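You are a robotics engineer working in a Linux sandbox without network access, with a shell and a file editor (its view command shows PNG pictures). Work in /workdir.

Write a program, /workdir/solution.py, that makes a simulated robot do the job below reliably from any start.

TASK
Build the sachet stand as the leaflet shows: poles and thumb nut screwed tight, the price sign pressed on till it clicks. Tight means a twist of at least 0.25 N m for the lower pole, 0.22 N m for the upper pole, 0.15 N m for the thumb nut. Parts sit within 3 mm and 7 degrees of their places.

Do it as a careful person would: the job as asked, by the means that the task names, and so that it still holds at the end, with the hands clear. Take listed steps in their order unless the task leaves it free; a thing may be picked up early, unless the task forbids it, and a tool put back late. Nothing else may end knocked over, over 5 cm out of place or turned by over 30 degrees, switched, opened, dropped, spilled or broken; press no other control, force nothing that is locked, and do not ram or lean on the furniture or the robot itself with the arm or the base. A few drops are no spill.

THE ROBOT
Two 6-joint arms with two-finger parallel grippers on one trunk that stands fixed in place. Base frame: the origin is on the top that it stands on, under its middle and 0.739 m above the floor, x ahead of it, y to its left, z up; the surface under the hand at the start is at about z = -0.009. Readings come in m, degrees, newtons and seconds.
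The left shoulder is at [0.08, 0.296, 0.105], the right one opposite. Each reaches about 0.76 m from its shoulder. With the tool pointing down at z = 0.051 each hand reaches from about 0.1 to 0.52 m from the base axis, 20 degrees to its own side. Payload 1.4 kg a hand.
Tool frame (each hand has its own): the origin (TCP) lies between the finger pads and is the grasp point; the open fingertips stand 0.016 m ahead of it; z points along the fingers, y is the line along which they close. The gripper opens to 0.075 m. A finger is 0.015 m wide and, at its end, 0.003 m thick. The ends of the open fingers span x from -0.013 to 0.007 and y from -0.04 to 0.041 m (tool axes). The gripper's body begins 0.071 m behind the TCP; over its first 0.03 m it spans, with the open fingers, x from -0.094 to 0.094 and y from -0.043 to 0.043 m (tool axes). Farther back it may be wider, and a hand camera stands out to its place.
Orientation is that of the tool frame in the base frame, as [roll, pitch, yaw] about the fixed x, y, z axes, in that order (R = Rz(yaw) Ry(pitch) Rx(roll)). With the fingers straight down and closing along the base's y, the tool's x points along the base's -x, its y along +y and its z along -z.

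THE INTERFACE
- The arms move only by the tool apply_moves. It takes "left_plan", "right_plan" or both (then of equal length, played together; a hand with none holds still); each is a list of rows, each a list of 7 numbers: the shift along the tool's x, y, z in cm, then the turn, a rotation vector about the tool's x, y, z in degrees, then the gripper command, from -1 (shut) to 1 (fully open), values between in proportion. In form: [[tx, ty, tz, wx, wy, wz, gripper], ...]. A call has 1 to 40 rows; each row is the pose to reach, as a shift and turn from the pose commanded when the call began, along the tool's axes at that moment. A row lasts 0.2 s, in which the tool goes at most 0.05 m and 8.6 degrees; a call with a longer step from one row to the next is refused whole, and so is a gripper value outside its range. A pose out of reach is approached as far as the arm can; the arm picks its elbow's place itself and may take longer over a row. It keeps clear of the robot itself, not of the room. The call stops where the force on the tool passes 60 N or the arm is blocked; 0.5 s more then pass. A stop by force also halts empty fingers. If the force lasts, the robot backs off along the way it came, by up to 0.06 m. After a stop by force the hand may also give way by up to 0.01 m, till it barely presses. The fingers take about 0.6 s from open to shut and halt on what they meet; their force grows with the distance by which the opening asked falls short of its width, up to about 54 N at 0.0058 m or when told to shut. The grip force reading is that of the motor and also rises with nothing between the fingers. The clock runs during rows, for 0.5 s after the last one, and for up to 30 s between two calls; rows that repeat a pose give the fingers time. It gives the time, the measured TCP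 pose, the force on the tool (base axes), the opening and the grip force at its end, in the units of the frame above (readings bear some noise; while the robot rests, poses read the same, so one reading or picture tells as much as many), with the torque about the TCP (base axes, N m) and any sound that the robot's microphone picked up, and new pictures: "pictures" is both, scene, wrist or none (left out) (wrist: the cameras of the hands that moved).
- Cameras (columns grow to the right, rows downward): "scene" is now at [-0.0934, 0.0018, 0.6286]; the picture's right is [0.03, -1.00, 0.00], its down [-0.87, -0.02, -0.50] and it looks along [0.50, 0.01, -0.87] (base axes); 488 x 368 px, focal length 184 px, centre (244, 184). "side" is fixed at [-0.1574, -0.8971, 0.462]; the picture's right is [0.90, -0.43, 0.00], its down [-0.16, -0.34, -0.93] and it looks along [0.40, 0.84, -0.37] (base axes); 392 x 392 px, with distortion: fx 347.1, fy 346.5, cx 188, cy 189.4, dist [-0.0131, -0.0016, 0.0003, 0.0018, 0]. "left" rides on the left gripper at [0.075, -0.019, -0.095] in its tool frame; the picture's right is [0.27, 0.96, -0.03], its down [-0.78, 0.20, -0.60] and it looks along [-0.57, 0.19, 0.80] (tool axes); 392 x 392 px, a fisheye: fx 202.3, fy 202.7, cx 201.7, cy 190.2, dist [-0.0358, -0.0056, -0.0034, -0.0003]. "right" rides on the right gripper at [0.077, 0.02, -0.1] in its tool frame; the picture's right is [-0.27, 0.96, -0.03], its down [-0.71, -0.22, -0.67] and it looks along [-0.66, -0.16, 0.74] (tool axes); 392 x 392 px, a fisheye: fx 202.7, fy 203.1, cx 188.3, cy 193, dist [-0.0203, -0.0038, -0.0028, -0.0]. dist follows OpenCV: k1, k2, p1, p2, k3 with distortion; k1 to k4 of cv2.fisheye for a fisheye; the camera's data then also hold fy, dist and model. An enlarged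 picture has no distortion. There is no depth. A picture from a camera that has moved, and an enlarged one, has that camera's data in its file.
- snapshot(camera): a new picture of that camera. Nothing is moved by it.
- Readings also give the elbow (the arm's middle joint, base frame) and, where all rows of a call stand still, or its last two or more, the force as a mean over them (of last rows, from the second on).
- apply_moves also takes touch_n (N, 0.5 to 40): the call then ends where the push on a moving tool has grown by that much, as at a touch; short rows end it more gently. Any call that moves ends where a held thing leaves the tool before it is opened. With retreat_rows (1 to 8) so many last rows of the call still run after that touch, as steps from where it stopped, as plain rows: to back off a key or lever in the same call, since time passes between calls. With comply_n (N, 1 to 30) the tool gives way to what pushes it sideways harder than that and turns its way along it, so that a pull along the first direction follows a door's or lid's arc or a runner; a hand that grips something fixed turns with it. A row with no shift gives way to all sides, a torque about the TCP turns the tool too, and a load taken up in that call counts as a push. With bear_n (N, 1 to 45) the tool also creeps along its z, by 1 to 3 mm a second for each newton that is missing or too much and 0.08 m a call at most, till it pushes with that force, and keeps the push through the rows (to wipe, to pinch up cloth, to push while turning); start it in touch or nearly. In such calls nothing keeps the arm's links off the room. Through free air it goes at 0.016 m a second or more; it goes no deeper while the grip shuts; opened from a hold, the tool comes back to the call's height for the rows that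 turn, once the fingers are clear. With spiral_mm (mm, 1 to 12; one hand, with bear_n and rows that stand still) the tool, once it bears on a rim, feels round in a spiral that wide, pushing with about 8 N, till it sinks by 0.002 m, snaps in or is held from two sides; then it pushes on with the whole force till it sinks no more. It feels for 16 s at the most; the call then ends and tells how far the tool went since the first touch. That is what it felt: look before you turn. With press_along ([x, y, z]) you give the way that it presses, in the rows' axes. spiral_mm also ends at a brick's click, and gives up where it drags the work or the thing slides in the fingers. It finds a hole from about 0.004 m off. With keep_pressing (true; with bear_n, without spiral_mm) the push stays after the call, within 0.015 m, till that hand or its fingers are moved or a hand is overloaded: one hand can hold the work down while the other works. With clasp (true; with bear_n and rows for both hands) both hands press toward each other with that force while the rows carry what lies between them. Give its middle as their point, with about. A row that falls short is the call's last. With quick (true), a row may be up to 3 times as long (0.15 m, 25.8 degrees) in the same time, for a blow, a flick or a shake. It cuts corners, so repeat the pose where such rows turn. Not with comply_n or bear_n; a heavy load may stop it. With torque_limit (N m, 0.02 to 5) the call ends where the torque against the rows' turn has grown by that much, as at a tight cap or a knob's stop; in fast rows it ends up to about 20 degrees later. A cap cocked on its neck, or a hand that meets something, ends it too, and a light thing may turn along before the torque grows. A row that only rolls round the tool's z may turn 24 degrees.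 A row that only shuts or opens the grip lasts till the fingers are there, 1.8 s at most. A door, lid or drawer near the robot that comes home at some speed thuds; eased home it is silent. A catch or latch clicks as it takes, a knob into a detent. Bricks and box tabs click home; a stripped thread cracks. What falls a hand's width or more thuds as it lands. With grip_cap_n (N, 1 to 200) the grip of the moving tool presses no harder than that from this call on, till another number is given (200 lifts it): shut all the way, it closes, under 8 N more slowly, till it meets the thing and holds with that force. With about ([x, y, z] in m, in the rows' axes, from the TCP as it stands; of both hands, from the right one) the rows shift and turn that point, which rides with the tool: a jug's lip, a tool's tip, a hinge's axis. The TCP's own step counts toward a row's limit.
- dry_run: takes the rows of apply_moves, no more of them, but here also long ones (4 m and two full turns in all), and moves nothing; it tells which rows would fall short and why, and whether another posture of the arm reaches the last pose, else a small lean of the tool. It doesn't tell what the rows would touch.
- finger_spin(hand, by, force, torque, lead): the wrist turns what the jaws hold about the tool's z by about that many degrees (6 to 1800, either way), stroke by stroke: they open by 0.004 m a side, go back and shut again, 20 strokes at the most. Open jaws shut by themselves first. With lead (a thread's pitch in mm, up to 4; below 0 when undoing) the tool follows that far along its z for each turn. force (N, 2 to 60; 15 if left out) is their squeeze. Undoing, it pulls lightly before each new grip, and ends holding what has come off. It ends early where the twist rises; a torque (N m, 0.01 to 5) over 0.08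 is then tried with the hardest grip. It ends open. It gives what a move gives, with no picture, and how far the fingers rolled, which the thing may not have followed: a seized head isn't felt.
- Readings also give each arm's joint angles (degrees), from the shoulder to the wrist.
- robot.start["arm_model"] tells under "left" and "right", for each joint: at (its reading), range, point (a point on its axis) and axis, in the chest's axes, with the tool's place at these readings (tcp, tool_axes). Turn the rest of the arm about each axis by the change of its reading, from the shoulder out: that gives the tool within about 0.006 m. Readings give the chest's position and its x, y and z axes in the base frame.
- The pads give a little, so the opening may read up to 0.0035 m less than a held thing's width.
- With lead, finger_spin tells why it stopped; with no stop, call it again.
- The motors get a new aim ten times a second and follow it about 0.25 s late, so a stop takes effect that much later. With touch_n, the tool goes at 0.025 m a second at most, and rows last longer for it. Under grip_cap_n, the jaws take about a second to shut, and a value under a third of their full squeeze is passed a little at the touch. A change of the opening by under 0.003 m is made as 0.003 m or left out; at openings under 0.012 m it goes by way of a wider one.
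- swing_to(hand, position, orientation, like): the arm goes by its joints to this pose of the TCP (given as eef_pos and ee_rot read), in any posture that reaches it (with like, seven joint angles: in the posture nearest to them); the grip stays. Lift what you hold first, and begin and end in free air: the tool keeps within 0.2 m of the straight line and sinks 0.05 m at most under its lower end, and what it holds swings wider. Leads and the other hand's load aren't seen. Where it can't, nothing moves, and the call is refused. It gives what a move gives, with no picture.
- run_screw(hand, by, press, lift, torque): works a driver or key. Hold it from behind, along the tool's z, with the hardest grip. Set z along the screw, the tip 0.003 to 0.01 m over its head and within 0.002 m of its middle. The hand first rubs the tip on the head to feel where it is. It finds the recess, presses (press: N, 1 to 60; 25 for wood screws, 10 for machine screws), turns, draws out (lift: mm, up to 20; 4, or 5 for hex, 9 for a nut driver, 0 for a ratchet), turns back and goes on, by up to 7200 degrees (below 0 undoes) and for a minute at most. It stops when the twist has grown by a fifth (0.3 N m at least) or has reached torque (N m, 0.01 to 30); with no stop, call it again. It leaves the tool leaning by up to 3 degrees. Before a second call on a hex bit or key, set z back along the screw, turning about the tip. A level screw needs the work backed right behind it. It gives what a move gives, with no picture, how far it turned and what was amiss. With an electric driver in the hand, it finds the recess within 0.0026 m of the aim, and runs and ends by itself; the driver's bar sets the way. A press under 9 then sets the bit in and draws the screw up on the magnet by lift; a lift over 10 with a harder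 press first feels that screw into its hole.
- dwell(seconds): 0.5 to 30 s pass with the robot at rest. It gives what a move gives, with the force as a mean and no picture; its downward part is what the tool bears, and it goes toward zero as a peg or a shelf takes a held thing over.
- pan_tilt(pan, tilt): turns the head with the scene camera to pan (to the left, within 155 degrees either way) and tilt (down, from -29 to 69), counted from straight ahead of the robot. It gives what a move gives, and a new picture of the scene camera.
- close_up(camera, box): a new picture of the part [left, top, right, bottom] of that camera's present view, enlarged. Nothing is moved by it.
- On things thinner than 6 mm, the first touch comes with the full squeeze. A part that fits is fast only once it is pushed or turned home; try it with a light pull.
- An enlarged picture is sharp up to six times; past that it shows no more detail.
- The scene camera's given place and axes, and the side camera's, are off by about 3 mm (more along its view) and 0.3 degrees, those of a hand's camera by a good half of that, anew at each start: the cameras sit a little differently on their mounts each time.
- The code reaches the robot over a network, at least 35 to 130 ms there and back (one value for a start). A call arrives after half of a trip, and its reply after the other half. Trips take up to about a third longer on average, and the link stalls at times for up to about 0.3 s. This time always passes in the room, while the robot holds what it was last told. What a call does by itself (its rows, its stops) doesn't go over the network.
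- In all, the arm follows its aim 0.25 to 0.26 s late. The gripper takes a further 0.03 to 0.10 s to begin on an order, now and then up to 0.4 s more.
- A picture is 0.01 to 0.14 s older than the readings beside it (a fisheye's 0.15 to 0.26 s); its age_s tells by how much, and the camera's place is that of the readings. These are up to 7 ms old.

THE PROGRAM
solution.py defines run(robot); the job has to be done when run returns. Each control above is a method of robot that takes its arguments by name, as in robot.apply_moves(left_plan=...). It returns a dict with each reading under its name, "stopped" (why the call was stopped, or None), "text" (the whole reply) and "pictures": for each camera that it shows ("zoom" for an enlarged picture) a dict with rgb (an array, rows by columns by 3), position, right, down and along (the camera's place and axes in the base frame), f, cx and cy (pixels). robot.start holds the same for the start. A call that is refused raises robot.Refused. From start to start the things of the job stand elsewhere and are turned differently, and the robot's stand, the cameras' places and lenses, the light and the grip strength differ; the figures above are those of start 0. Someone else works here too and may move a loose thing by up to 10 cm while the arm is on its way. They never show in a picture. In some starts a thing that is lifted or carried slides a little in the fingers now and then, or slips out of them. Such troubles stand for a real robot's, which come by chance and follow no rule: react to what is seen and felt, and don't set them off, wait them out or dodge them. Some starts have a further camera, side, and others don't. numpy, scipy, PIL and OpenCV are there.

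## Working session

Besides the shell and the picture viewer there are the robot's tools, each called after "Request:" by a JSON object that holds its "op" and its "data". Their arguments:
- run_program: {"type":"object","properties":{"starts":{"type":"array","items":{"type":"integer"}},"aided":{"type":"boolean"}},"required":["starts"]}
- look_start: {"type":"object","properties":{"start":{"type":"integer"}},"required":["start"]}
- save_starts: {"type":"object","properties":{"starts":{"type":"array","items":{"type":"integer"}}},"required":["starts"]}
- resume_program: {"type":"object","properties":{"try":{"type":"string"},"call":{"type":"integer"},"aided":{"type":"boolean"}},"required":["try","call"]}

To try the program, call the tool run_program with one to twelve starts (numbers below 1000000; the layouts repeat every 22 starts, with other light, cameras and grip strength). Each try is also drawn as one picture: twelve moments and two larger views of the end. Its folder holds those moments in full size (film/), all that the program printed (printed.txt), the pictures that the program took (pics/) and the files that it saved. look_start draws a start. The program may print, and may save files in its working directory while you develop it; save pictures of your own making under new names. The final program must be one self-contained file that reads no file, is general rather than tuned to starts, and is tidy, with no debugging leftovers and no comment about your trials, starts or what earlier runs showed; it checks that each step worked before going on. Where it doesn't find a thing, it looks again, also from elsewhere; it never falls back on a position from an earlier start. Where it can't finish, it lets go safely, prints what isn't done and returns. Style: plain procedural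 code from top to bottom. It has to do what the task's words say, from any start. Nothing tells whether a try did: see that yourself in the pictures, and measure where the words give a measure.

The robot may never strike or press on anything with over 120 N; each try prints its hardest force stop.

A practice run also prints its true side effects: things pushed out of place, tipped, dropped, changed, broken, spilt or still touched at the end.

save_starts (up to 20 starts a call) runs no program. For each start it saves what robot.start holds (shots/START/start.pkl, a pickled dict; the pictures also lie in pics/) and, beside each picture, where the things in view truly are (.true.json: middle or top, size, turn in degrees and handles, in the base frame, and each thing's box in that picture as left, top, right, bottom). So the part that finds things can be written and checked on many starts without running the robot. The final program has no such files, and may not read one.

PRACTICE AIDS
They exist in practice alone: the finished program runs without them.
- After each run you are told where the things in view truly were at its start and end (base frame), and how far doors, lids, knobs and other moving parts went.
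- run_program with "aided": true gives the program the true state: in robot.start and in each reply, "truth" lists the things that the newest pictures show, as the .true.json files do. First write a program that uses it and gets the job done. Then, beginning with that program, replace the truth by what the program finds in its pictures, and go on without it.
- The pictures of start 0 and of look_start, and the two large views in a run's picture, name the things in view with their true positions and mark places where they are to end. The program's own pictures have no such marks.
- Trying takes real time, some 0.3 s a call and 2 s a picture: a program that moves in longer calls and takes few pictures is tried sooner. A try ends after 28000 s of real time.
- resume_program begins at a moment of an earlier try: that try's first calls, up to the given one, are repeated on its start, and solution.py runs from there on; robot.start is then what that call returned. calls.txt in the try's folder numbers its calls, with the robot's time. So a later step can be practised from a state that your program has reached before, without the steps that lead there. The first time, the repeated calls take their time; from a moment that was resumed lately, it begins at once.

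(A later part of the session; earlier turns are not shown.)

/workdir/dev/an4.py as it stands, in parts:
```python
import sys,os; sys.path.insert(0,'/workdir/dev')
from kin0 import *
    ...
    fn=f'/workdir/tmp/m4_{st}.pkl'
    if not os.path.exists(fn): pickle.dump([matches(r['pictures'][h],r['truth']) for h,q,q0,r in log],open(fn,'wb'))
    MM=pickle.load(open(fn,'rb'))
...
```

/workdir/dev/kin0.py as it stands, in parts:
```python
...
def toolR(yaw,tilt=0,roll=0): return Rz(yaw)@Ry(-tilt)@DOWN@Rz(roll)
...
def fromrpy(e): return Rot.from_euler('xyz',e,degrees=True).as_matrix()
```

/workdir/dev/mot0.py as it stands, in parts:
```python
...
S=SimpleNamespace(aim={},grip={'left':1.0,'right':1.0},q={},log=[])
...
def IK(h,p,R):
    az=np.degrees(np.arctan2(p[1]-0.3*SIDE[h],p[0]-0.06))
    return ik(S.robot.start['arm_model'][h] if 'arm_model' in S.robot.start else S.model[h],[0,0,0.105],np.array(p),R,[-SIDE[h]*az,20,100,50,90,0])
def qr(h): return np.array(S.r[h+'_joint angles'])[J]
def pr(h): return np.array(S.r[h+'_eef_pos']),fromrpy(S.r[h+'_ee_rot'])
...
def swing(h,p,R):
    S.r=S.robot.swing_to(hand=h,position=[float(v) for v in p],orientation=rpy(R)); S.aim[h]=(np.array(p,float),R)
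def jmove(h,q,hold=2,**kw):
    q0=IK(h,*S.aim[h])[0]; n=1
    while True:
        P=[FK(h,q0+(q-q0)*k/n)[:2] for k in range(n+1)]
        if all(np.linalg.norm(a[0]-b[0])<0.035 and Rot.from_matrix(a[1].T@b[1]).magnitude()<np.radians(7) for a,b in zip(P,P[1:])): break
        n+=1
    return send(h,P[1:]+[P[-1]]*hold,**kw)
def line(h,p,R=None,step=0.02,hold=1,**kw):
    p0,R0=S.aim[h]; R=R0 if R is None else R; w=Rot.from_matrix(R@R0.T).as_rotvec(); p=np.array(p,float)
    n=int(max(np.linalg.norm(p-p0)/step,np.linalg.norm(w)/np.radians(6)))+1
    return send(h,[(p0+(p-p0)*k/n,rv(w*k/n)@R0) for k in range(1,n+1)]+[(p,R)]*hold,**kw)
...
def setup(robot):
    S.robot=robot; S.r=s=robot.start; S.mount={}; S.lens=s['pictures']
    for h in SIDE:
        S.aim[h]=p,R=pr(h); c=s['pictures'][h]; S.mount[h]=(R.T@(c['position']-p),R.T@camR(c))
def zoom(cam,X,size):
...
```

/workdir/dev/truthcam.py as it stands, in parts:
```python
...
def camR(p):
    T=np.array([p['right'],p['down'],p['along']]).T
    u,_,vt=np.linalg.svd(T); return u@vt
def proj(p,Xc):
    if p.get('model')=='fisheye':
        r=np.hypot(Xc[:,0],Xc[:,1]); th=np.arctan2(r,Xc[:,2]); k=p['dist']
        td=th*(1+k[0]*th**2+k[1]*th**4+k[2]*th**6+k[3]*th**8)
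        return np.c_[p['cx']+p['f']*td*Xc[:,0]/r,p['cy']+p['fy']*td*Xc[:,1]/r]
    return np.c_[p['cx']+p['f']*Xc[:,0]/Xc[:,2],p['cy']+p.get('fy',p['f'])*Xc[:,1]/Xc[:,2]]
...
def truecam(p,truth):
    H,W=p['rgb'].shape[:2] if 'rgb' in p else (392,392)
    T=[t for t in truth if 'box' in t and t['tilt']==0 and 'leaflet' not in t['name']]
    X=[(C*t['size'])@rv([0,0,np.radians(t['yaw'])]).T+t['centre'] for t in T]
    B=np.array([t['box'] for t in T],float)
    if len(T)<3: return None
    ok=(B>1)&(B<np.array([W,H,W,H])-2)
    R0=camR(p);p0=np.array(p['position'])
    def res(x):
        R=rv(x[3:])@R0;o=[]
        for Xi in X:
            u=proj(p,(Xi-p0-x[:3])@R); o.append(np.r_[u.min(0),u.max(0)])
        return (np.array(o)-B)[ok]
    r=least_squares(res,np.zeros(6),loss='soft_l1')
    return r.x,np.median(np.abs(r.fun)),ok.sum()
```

View /workdir/tmp/c.png

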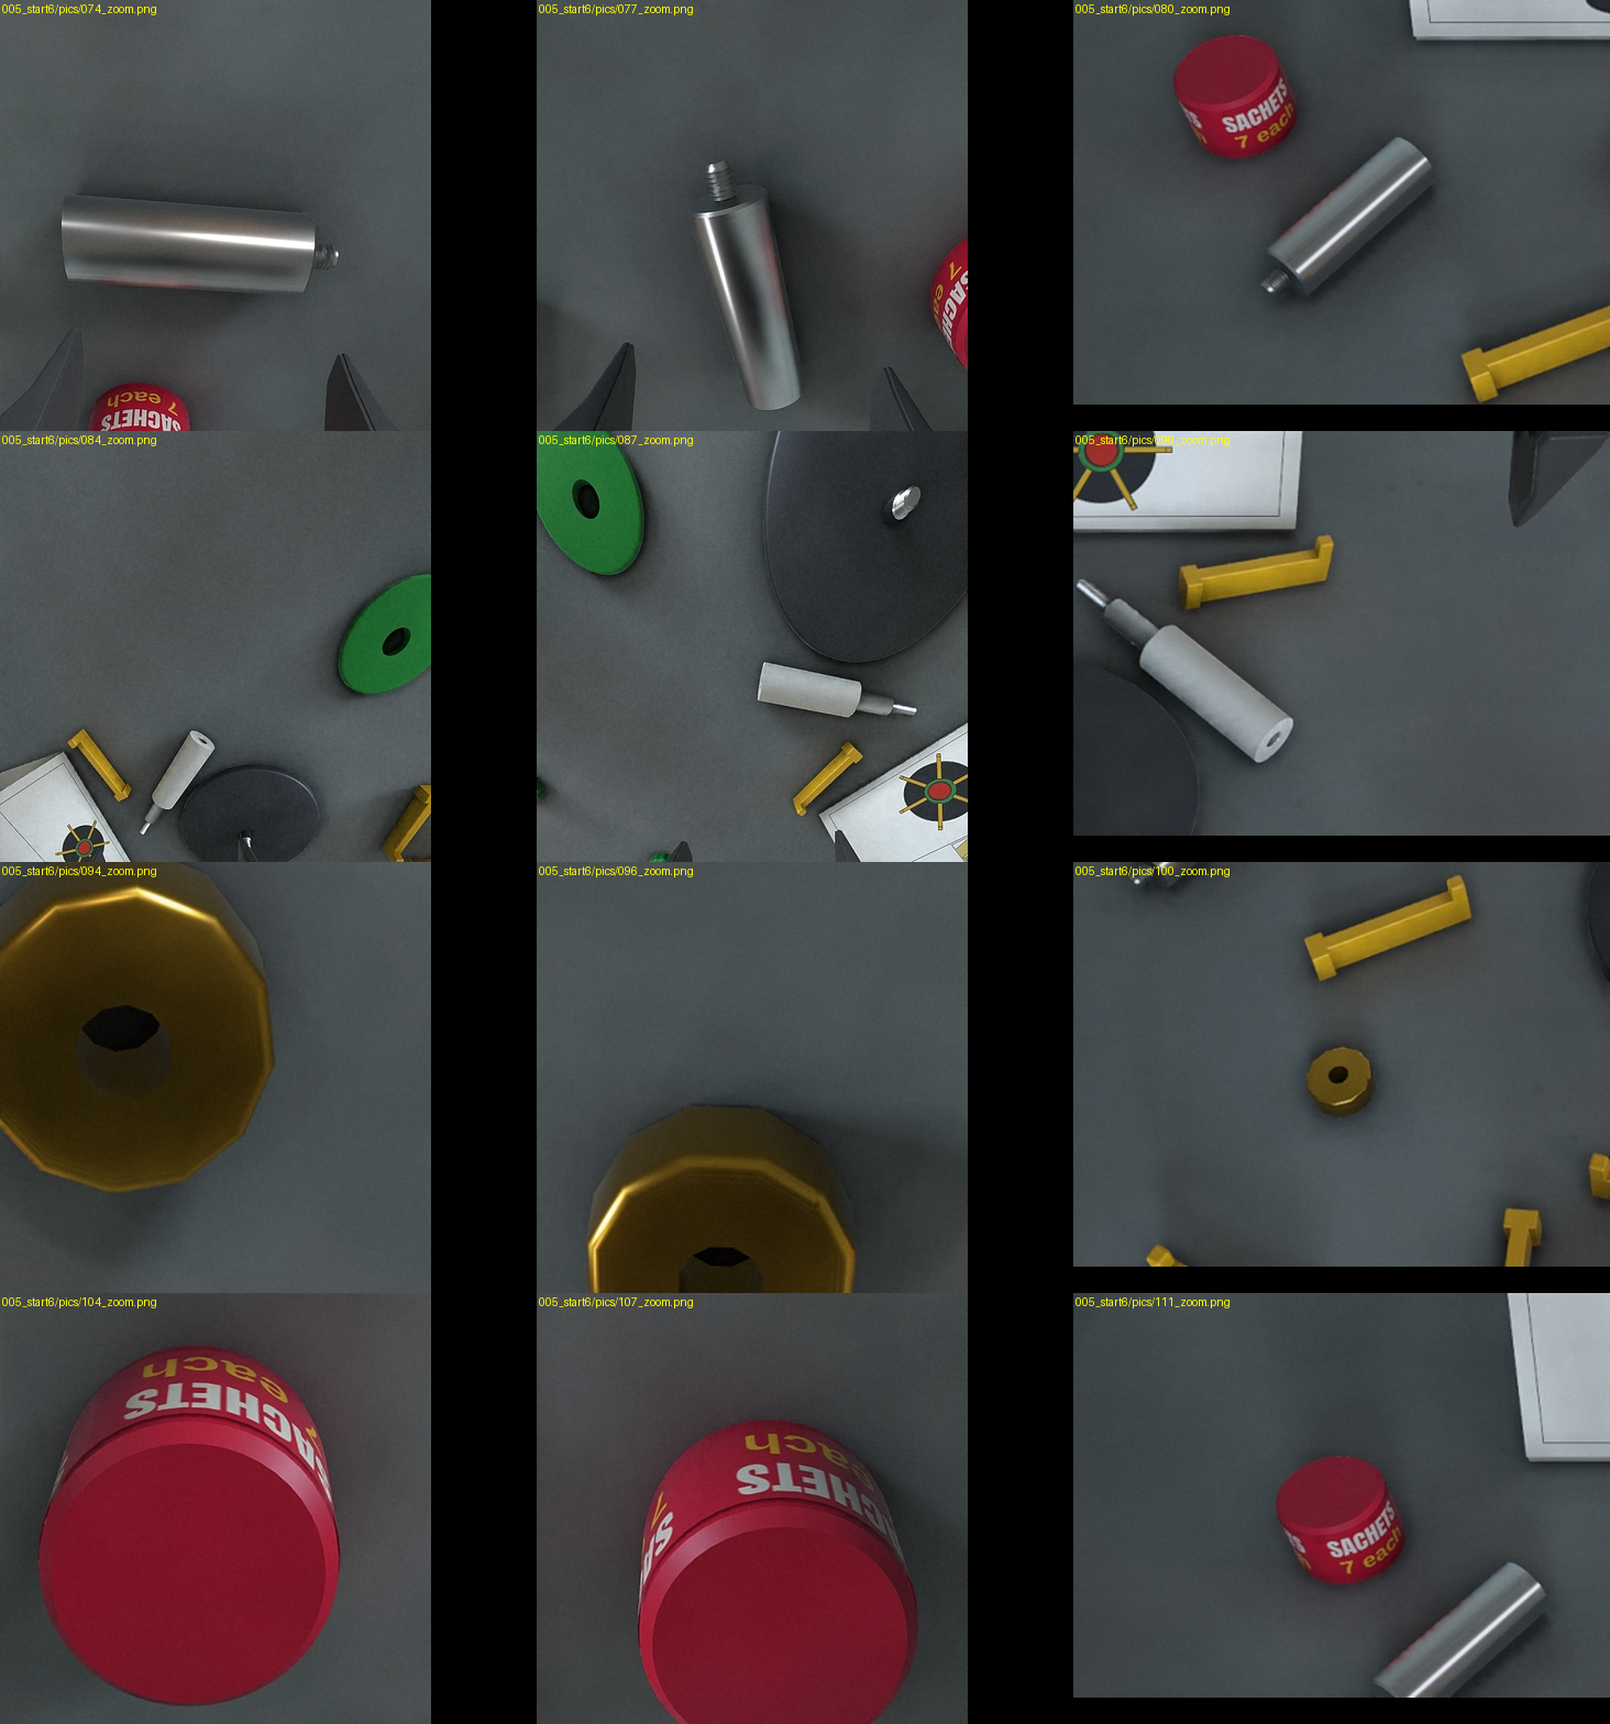

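View /workdir/tmp/d.png

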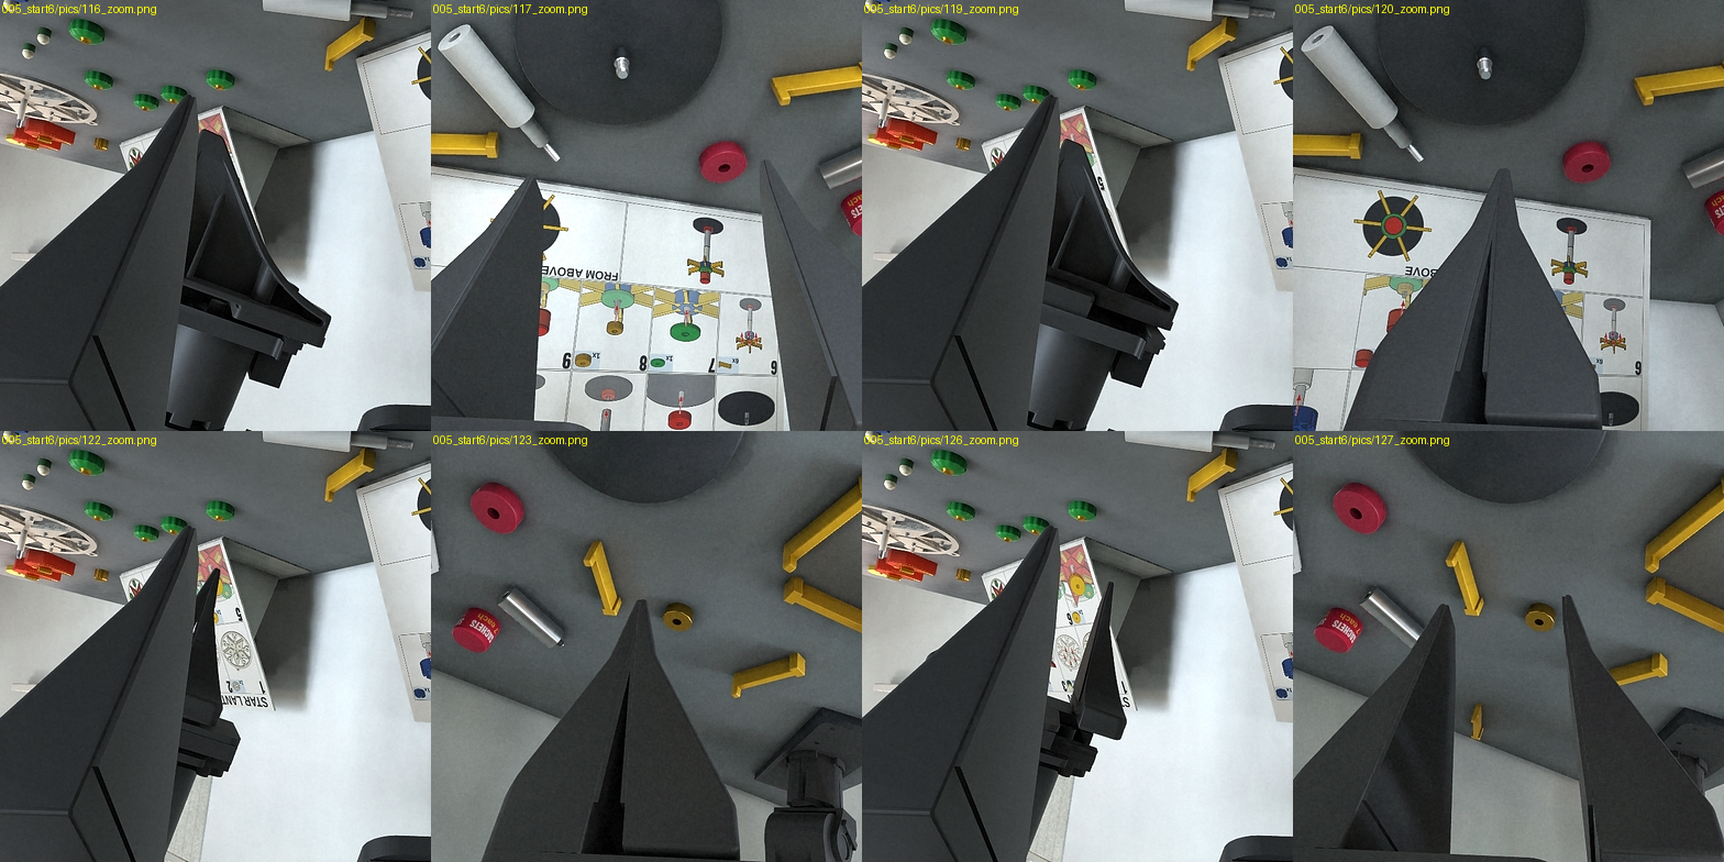

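View /workdir/tmp/a.png

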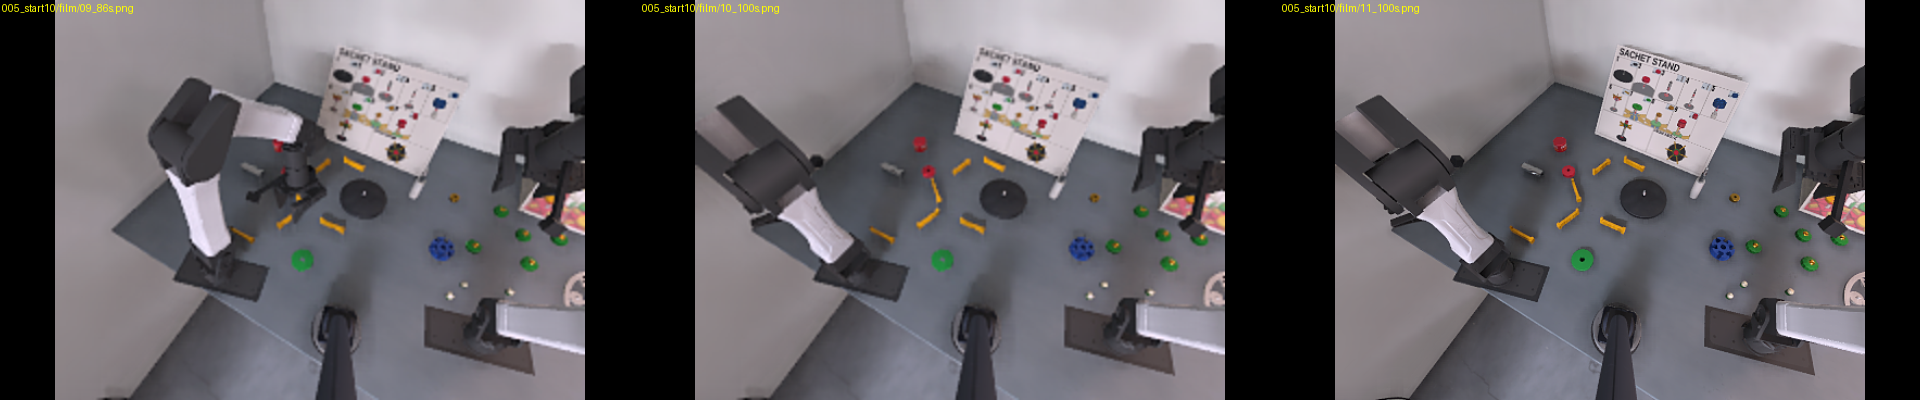

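```bash
cd /workdir && python3 - <<'EOF'
import sys; sys.path.insert(0,'/workdir/dev')
from kin0 import *
from truthcam import *
import cv2
ims=[]
for i in range(12):
    st=pickle.load(open(f'shots/{i}/start.pkl','rb')); p=st['pictures']['scene']
    xs=np.arange(0.95,-0.35,-0.004); ys=np.arange(1.0,-0.65,-0.004)
    X=np.stack(list(np.meshgrid(xs,ys,indexing='ij'))+[np.zeros((len(xs),len(ys)))-0.005],-1)
    u=proj(p,(X.reshape(-1,3)-p['position'])@camR(p)).reshape(len(xs),len(ys),2).astype(np.float32)
    im=cv2.remap(p['rgb'],u[...,0],u[...,1],cv2.INTER_LINEAR); im=np.clip(im*1.5,0,255).astype(np.uint8)
    for x in np.arange(-0.3,1,0.1):
        for y in np.arange(-0.6,1,0.1):
            cv2.circle(im,(int(round((1-y)/0.004)),int(round((0.95-x)/0.004))),1,(255,0,0) if abs(x)<.01 or abs(y)<.01 or abs(y-.5)<.01 or abs(x-.5)<.01 else (0,255,255),-1)
    cv2.putText(im,str(i),(5,20),0,0.7,(255,255,0),2); ims.append(im)
cv2.imwrite('tmp/a.png',np.vstack([np.hstack(ims[k:k+4]) for k in (0,4,8)])[...,::-1])
s,log=pickle.load(open(f'/workdir/runs/003_start1/log.pkl','rb'))
seen={}
for l in log:
    for t in l[4]['truth']: seen[t['name']]=t
for k in seen: print(seen[k])
EOF
```

```text
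{'name': 'stand foot', 'centre': [0.356, -0.074, 0.021], 'size': [0.142, 0.142, 0.043], 'yaw': -109.0, 'tilt': 0, 'foot_top_z': [0.0, 0.042]}
{'name': 'collar', 'centre': [0.266, -0.25, 0.007], 'size': [0.043, 0.043, 0.014], 'yaw': 112.0, 'tilt': 0, 'foot_top_z': [0.0, 0.014]}
{'name': 'slotted hub', 'centre': [0.125, -0.102, 0.011], 'size': [0.059, 0.059, 0.022], 'yaw': -50.0, 'tilt': 0, 'foot_top_z': [0.0, 0.022]}
{'name': 'hook arm', 'centre': [0.336, 0.178, 0.013], 'size': [0.075, 0.013, 0.027], 'yaw': -99.0, 'tilt': 0, 'foot_top_z': [0.0, 0.027]}
{'name': 'hub cover', 'centre': [0.35, -0.327, 0.004], 'size': [0.059, 0.059, 0.008], 'yaw': -42.0, 'tilt': 0, 'foot_top_z': [0.0, 0.008]}
{'name': 'lower pole', 'centre': [0.279, 0.189, 0.012], 'size': [0.025, 0.025, 0.085], 'yaw': -79.0, 'tilt': 90, 'foot_top_z': [0.0, 0.025]}
{'name': 'upper pole', 'centre': [0.494, -0.227, 0.064], 'size': [0.025, 0.025, 0.129], 'yaw': -125.0, 'tilt': 0, 'foot_top_z': [0.0, 0.128]}
{'name': 'thumb nut', 'centre': [0.18, 0.108, 0.006], 'size': [0.028, 0.028, 0.012], 'yaw': 137.0, 'tilt': 0, 'foot_top_z': [0.0, 0.012]}
{'name': 'price sign', 'centre': [0.265, 0.101, 0.016], 'size': [0.045, 0.045, 0.034], 'yaw': -103.0, 'tilt': 0, 'foot_top_z': [0.0, 0.033]}
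{'name': 'plug-in bulb', 'centre': [0.276, -0.426, 0.008], 'size': [0.014, 0.014, 0.018], 'yaw': -112.0, 'tilt': 0, 'foot_top_z': [0.0, 0.017]}
{'name': 'rosette', 'centre': [0.349, -0.422, 0.008], 'size': [0.036, 0.036, 0.017], 'yaw': -113.0, 'tilt': 0, 'foot_top_z': [0.0, 0.016]}
{'name': 'sachet stand leaflet', 'centre': [0.623, -0.027, 0.128], 'size': [0.407, 0.187, 0.257], 'yaw': -90.0, 'tilt': 0, 'foot_top_z': [0.0, 0.257]}
```

View /workdir/tmp/a.png

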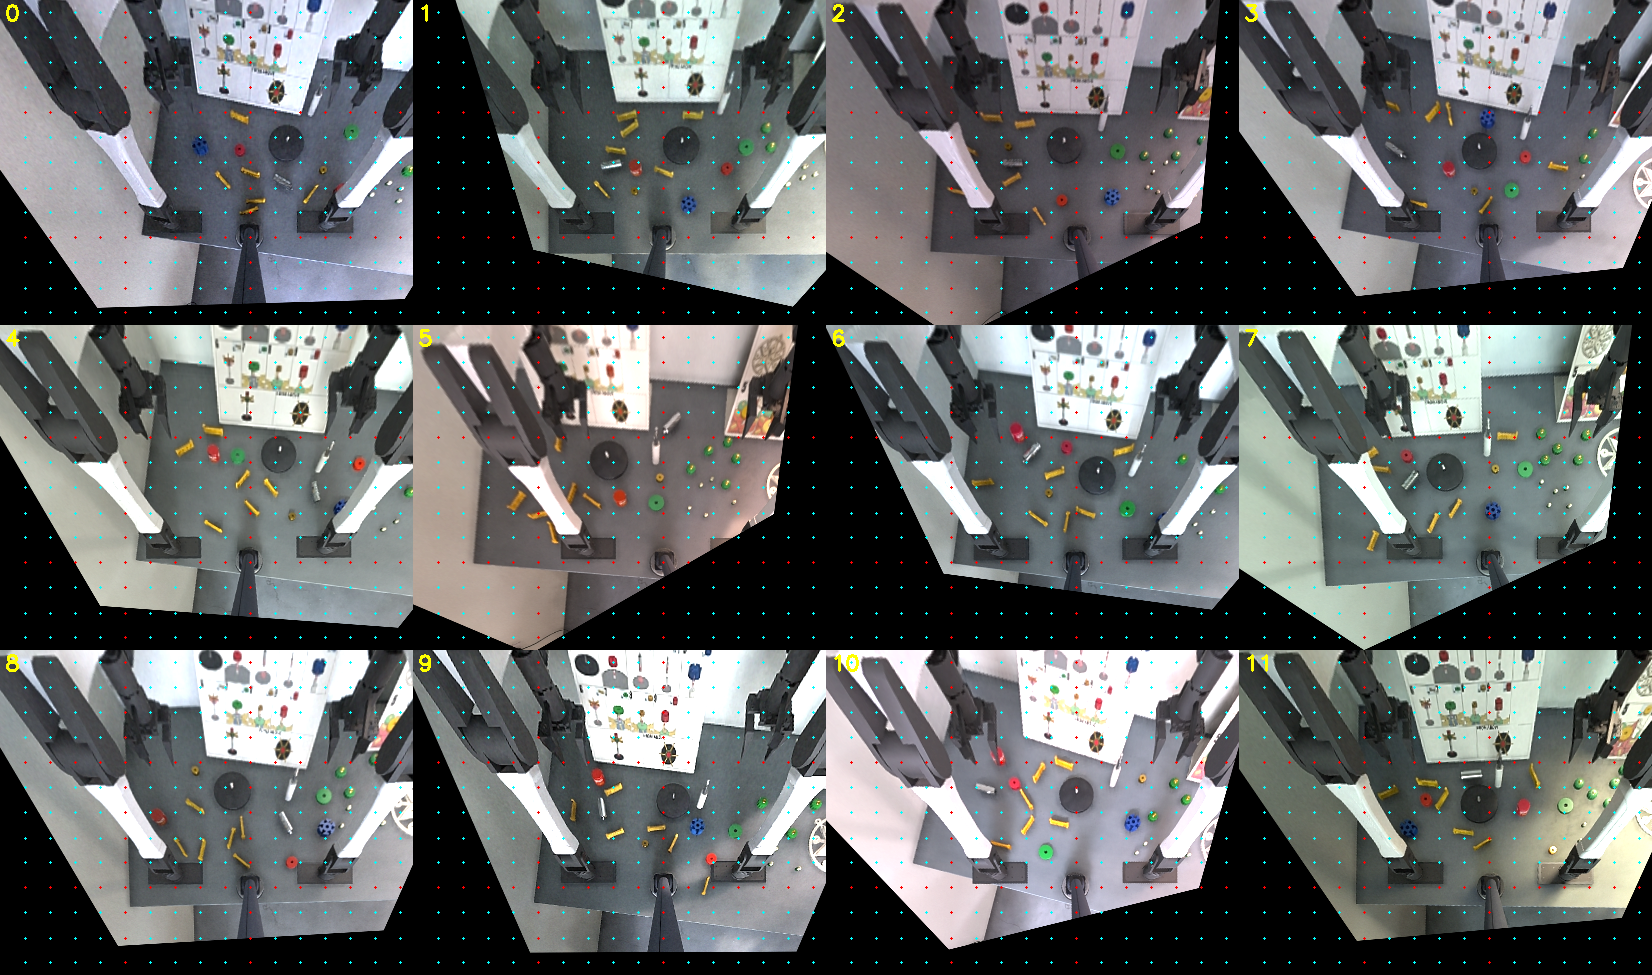

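```bash
cd /workdir && mkdir -p src && cat > dev/kin1.py <<'EOF'
import numpy as np
from scipy.spatial.transform import Rotation
SIDE = {"left": 1, "right": -1}
DOWN = np.diag([-1.0, 1.0, -1.0])
def turn(axis, degrees):
    a = np.radians(degrees)
    c, s = np.cos(a), np.sin(a)
    i = "xyz".index(axis)
    j, k = (i + 1) % 3, (i + 2) % 3
    T = np.zeros(np.shape(a) + (4, 4))
    T[..., i, i] = T[..., 3, 3] = 1
    T[..., j, j], T[..., j, k], T[..., k, j], T[..., k, k] = c, -s, s, c
    return T
def shift(x, y, z):
    T = np.eye(4); T[:3, 3] = x, y, z
    return T
def links(hand, q):
    q = np.asarray(q, float)
    turret = shift(0.06, 0.3 * SIDE[hand], 0) @ turn("z", q[..., 0])
    upper = turret @ shift(0.02, 0, 0.105) @ turn("y", q[..., 1])
    fore = upper @ shift(0, 0, 0.264) @ turn("y", q[..., 2] - 90)
    wrist = fore @ shift(0.245, 0, 0.06) @ turn("y", q[..., 3] - 90)
    neck = wrist @ shift(0, 0, -0.074) @ turn("x", q[..., 4])
    tool = neck @ turn("z", q[..., 5]) @ shift(-0.044, 0, -0.1663) @ turn("y", 180)
    return turret, upper, fore, wrist, neck, tool
def joints(hand, r):
    j = r[hand + "_joint angles"]; s = SIDE[hand]
    return np.array([-s * j[0], j[1], j[3], j[4], s * (j[5] - 90), s * j[6]])
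EOF
python3 - <<'EOF'
import sys,pickle; sys.path.insert(0,'/workdir/dev')
from kin1 import *
from kin0 import fromrpy
s,log=pickle.load(open(f'/workdir/runs/004_start1/log.pkl','rb'))
E=[]
for h,q,q0,r in log:
    T=links(h,joints(h,r))[-1]; E.append(np.r_[(T[:3,3]-r[h+'_eef_pos'])*1000,Rotation.from_matrix(T[:3,:3]@fromrpy(r[h+'_ee_rot']).T).as_rotvec(degrees=True)])
print(np.mean(E,0).round(2),np.std(E,0).round(2))
EOF
cat dev/kin0.py dev/mot0.py > solution.py; cat >> solution.py <<'EOF'
def run(robot):
    setup(robot); s=robot.start; log=[]
    for h in SIDE:
        p,R=S.aim[h]; line(h,p+[-0.1,0,0.1],toolR(0,22)); swing(h,*S.aim[h])
    def shots(cams):
        p,R=pr('right')
        for cam in cams:
            log.append((S.r,zoom(cam,p+R@[-0.02,0,-0.11],0.36)))
    jmove('right',np.array([0,10,80,88,90,0]),hold=3); shots(['side','scene'])
    log.append((S.r,zoom('side',np.array([0.15,-0.3,0.22]),0.6)))
    log.append((S.r,zoom('side',np.array([0.06,-0.3,0.07]),0.3)))
    log.append((S.r,zoom('scene',np.array([0.06,-0.3,0.07]),0.3)))
    log.append((S.r,zoom('scene',np.array([0.1,-0.3,0.3]),0.4)))
    log.append((S.r,zoom('side',np.array([-0.03,0,0.25]),0.7)))
    jmove('right',np.array([0,10,80,88,90,90]),hold=3); shots(['side'])
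    S.grip['right']=-1
    jmove('right',np.array([0,10,80,88,90,-90]),hold=3); shots(['side'])
    p,R=pr('right'); log.append((S.r,zoom('side',p+R@[-0.02,0,-0.04],0.17)))
    jmove('right',np.array([0,10,80,88,90,0]),hold=3)
    p,R=pr('right'); log.append((S.r,zoom('side',p+R@[-0.02,0,-0.04],0.17)))
    S.grip['right']=0
    jmove('right',np.array([0,10,80,88,90,90]),hold=3)
    p,R=pr('right'); log.append((S.r,zoom('side',p+R@[-0.02,0,-0.04],0.17)))
    pickle.dump((s,log),open('log.pkl','wb'))
EOF
```

```text
[ 0.02 -0.01 -0.03 -0.01 -0.    0.01] [0.21 0.22 0.26 0.04 0.06 0.05]
```

Request:
{"op": "run_program", "data": {"starts": [5], "aided": true}}

```text
start 5: the program ran to its end; ended at 28 s after 22 calls; force stops 0; side effects: none; picture: runs/006_start5/film.png
truly, at the start (base frame, m): stand foot middle [0.407, 0.215, 0.019], turned -123.0 degrees; collar middle [0.464, 0.496, 0.004], turned 82.0 degrees; slotted hub middle [0.36, 0.56, 0.008], turned -62.0 degrees; hook arm middle [0.242, 0.278, 0.011], turned -126.0 degrees; hook arm middle [0.12, 0.435, 0.011], turned 14.0 degrees; hook arm middle [0.191, 0.483, 0.011], turned 104.0 degrees; hook arm middle [0.273, 0.361, 0.011], turned 160.0 degrees; hook arm middle [0.243, 0.576, 0.011], turned 145.0 degrees; hook arm middle [0.487, 0.411, 0.011], turned -7.0 degrees; hub cover middle [0.24, 0.028, 0.001], turned -170.0 degrees; lower pole middle [0.542, -0.029, 0.01], turned 138.0 degrees; upper pole middle [0.41, 0.03, 0.064], turned -90.0 degrees; thumb nut middle [0.337, 0.014, 0.003], turned -51.0 degrees; price sign middle [0.251, 0.168, 0.014], turned -49.0 degrees; rosette middle [0.416, -0.289, 0.005], turned -75.0 degrees; rosette middle [0.48, -0.256, 0.005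], turned -74.0 degrees
truly, at the end (base frame, m): stand foot middle [0.407, 0.215, 0.019], turned -123.0 degrees; collar middle [0.464, 0.496, 0.004], turned 82.0 degrees; slotted hub middle [0.36, 0.56, 0.008], turned -62.0 degrees; hook arm middle [0.242, 0.278, 0.011], turned -126.0 degrees; hook arm middle [0.191, 0.483, 0.011], turned 104.0 degrees; hook arm middle [0.273, 0.361, 0.011], turned 160.0 degrees; hook arm middle [0.243, 0.576, 0.011], turned 145.0 degrees; hook arm middle [0.487, 0.411, 0.011], turned -7.0 degrees; hub cover middle [0.24, 0.028, 0.001], turned -170.0 degrees; lower pole middle [0.542, -0.029, 0.01], turned 138.0 degrees; upper pole middle [0.41, 0.03, 0.064], turned -90.0 degrees; thumb nut middle [0.337, 0.014, 0.003], turned -51.0 degrees; price sign middle [0.251, 0.168, 0.014], turned -49.0 degrees; rosette middle [0.416, -0.289, 0.005], turned -75.0 degrees; rosette middle [0.313, -0.249, 0.005], turned -68.0 degrees; plug-in bulb middle [0.332, -0.192, 0.005], turned -36.0 degrees
```

```bash
cd /workdir && cat > dev/ov6.py <<'EOF'
import sys,pickle,cv2; sys.path.insert(0,'/workdir/dev')
from kin1 import *
from truthcam import camR,proj
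s,log=pickle.load(open(f'/workdir/runs/006_start5/log.pkl','rb'))
ims=[]
for k,(r,z) in enumerate(log):
    p=z['pictures']['zoom']; im=np.clip(255*(p['rgb']/255.)**0.6,0,255).astype(np.uint8).copy()
    L=links('right',joints('right',r))
    def dot(X,c,rad=1):
        u=proj(p,(np.array([X])-p['position'])@camR(p))[0]; cv2.circle(im,(int(u[0]),int(u[1])),rad,c,-1)
    for T in L: dot(T[:3,3],(255,0,0),3)
    T=L[-1]
    if k in (0,1,10):
        for x in np.arange(-0.12,0.121,0.02):
            for zz in np.arange(-0.28,0.021,0.02): dot((T@[x,0,zz,1])[:3],(0,255,255) if abs(x)>.001 else (255,255,0))
    elif k in (7,8,9,11):
        for x in np.arange(-0.08,0.081,0.02):
            for zz in np.arange(-0.2,0.021,0.02): dot((T@[-0.02,x,zz,1])[:3],(0,255,255) if abs(x)>.001 else (255,255,0))
    else:
        for x in np.arange(-0.2,0.45,0.05):
            for zz in np.arange(0,0.6,0.05): dot([x,0 if k==6 else -0.3,zz],(0,255,255) if abs(x)>.001 else (255,255,0))
    c=np.zeros((392,488,3),np.uint8); c[:im.shape[0],:im.shape[1]]=im; ims.append(c)
cv2.imwrite('/workdir/tmp/a.png',np.vstack([np.hstack(ims[k:k+4]) for k in (0,4,8)])[...,::-1])
EOF
python3 dev/ov6.py
```

```text
(no output)
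```

View /workdir/tmp/a.png

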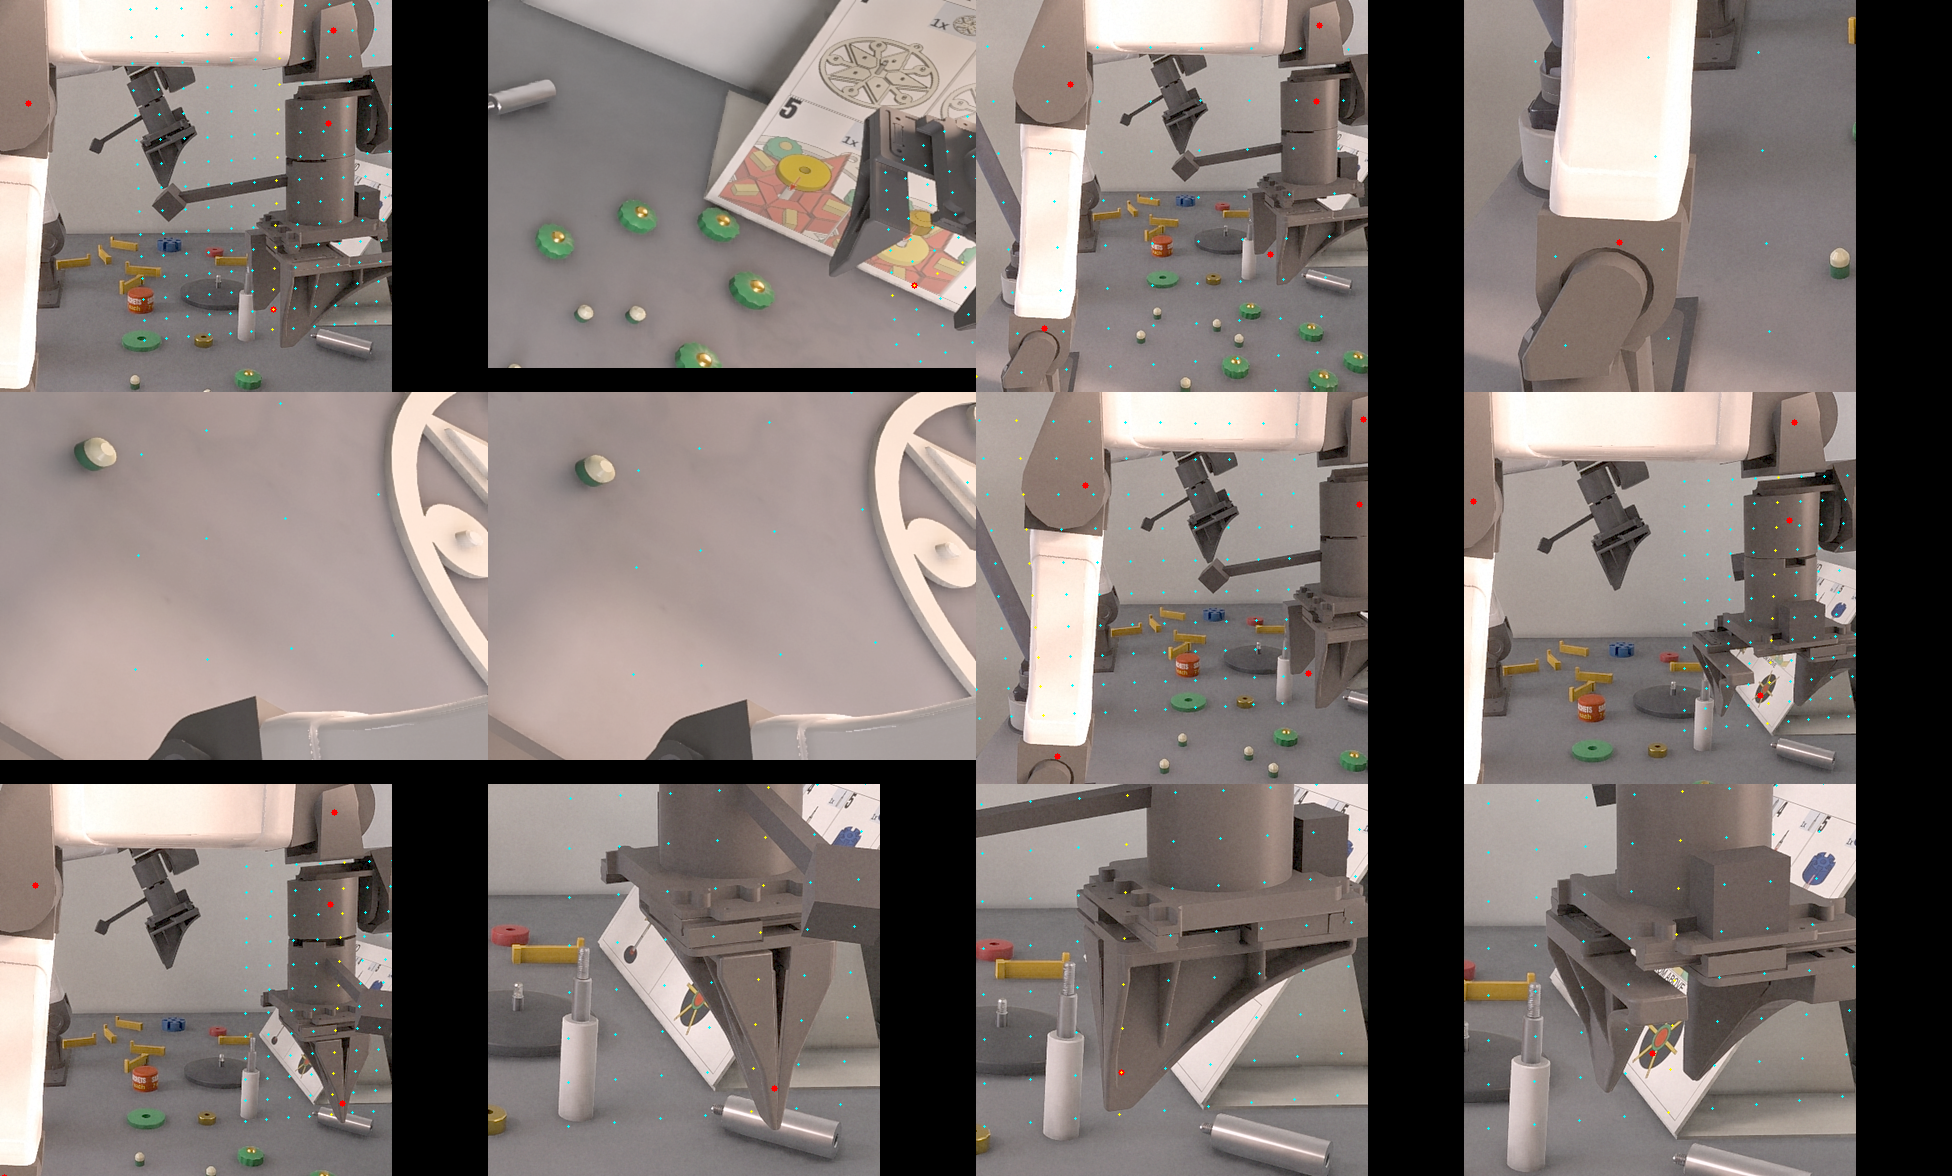

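```bash
cd /workdir && python3 - <<'EOF'
import json,glob,numpy as np
D={}
for s in range(12):
    th={t['name']:t['size'] for f in glob.glob(f'shots/{s}/pics/*.true.json') for t in json.load(open(f))['things']}
    for k,v in th.items(): D.setdefault(k,[]).append(np.array(v)/th['stand foot'][0]*140)
for k,v in D.items(): print(k,np.mean(v,0).round(2),np.std(v,0).round(2),len(v))
EOF
cat dev/kin0.py dev/mot0.py > solution.py; cat >> solution.py <<'EOF'
def run(robot):
    setup(robot); s=robot.start; log=[]; tiles=[]
    T=s['truth']
    for h in SIDE:
        p,R=S.aim[h]; line(h,p+[0,0,0.08],toolR(0,18))
        jmove(h,np.array([15 if h=='left' else 0,0,60,80,90,0])); swing(h,*S.aim[h])
    r=robot.pan_tilt(pan=5,tilt=60); c=S.lens['scene']=r['pictures']['scene']
    X=np.array([[x,y,0] for x,y in [(-0.05,0.3),(0.05,0.55),(0.3,0.66),(0.62,0.6),(0.7,0),(0.62,-0.5),(0.1,-0.45),(-0.05,-0.25)]])
    u=proj(c,(X-c['position'])@camR(c)); lo=np.maximum(u.min(0),0).astype(int); hi=np.minimum(u.max(0),[488,368]).astype(int)
    t0=time.time()
    for y in np.linspace(lo[1],hi[1]-92,int(np.ceil((hi[1]-lo[1])/90))).astype(int):
        for x in np.linspace(lo[0],hi[0]-122,int(np.ceil((hi[0]-lo[0])/120))).astype(int):
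            tiles.append(robot.close_up(camera='scene',box=[int(x),int(y),int(x+122),int(y+92)])['pictures']['zoom'])
    t1=time.time()-t0
    park=S.r
    rng=np.random.default_rng(0)
    C=np.array([t['centre'] for t in T if t['name'] in ('hook arm','collar','price sign','hub cover','slotted hub','thumb nut','stand foot')])
    for h in SIDE:
        n=0; home=IK(h,*S.aim[h])[0]; need=5
        for it in range(3000):
            if n==6: break
            if it%300==299: need-=1
            p=np.array([rng.uniform(0.18,0.38),rng.uniform(-0.25,0.1)*-SIDE[h],rng.uniform(0.18,0.24)])
            az=np.degrees(np.arctan2(p[1]-0.3*SIDE[h],p[0]-0.06))
            R=toolR(az+rng.uniform(-70,70),rng.uniform(0,35),rng.uniform(-130,130))
            u=proj(S.lens[h],(C-p-R@S.mount[h][0])@R@S.mount[h][1])
            if ((abs(u[:,0]-196)<130)&(u[:,1]<160)&(u[:,1]>30)).sum()<need: continue
            q,e,mg=IK(h,p,R)
            if e>1e-4 or mg<3 or q[1]<-3 or (h=='left' and q[0]<15): continue
            n+=1; q0=qr(h)
            r=jmove(h,q,hold=3,pictures='wrist')
            log.append((h,q0,r,[robot.close_up(camera=h,box=b)['pictures']['zoom'] for b in ([56,25,201,170],[191,25,336,170])]))
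        jmove(h,home)
    pickle.dump((s,park,c,tiles,log),open('log.pkl','wb'))
    print(len(tiles),round(t1,1),round(time.time()-t0))
EOF
```

```text
stand foot [140.   140.    42.07] [0.   0.   0.29] 12
collar [42.07 42.07 14.1 ] [0.29 0.29 0.23] 12
slotted hub [57.98 57.98 21.9 ] [0.32 0.32 0.27] 12
hook arm [73.9  13.21 26.49] [0.34 0.24 0.22] 12
hub cover [57.98 57.98  8.04] [0.32 0.32 0.31] 12
lower pole [25.02 25.02 83.98] [0.32 0.32 0.38] 12
upper pole [ 25.02  25.02 126.71] [0.32 0.32 0.26] 12
thumb nut [27.97 27.97 12.05] [0.31 0.31 0.29] 12
price sign [44.05 44.05 32.97] [0.31 0.31 0.31] 12
rosette [35.97 35.97 16.42] [2.09 2.09 0.92] 12
```

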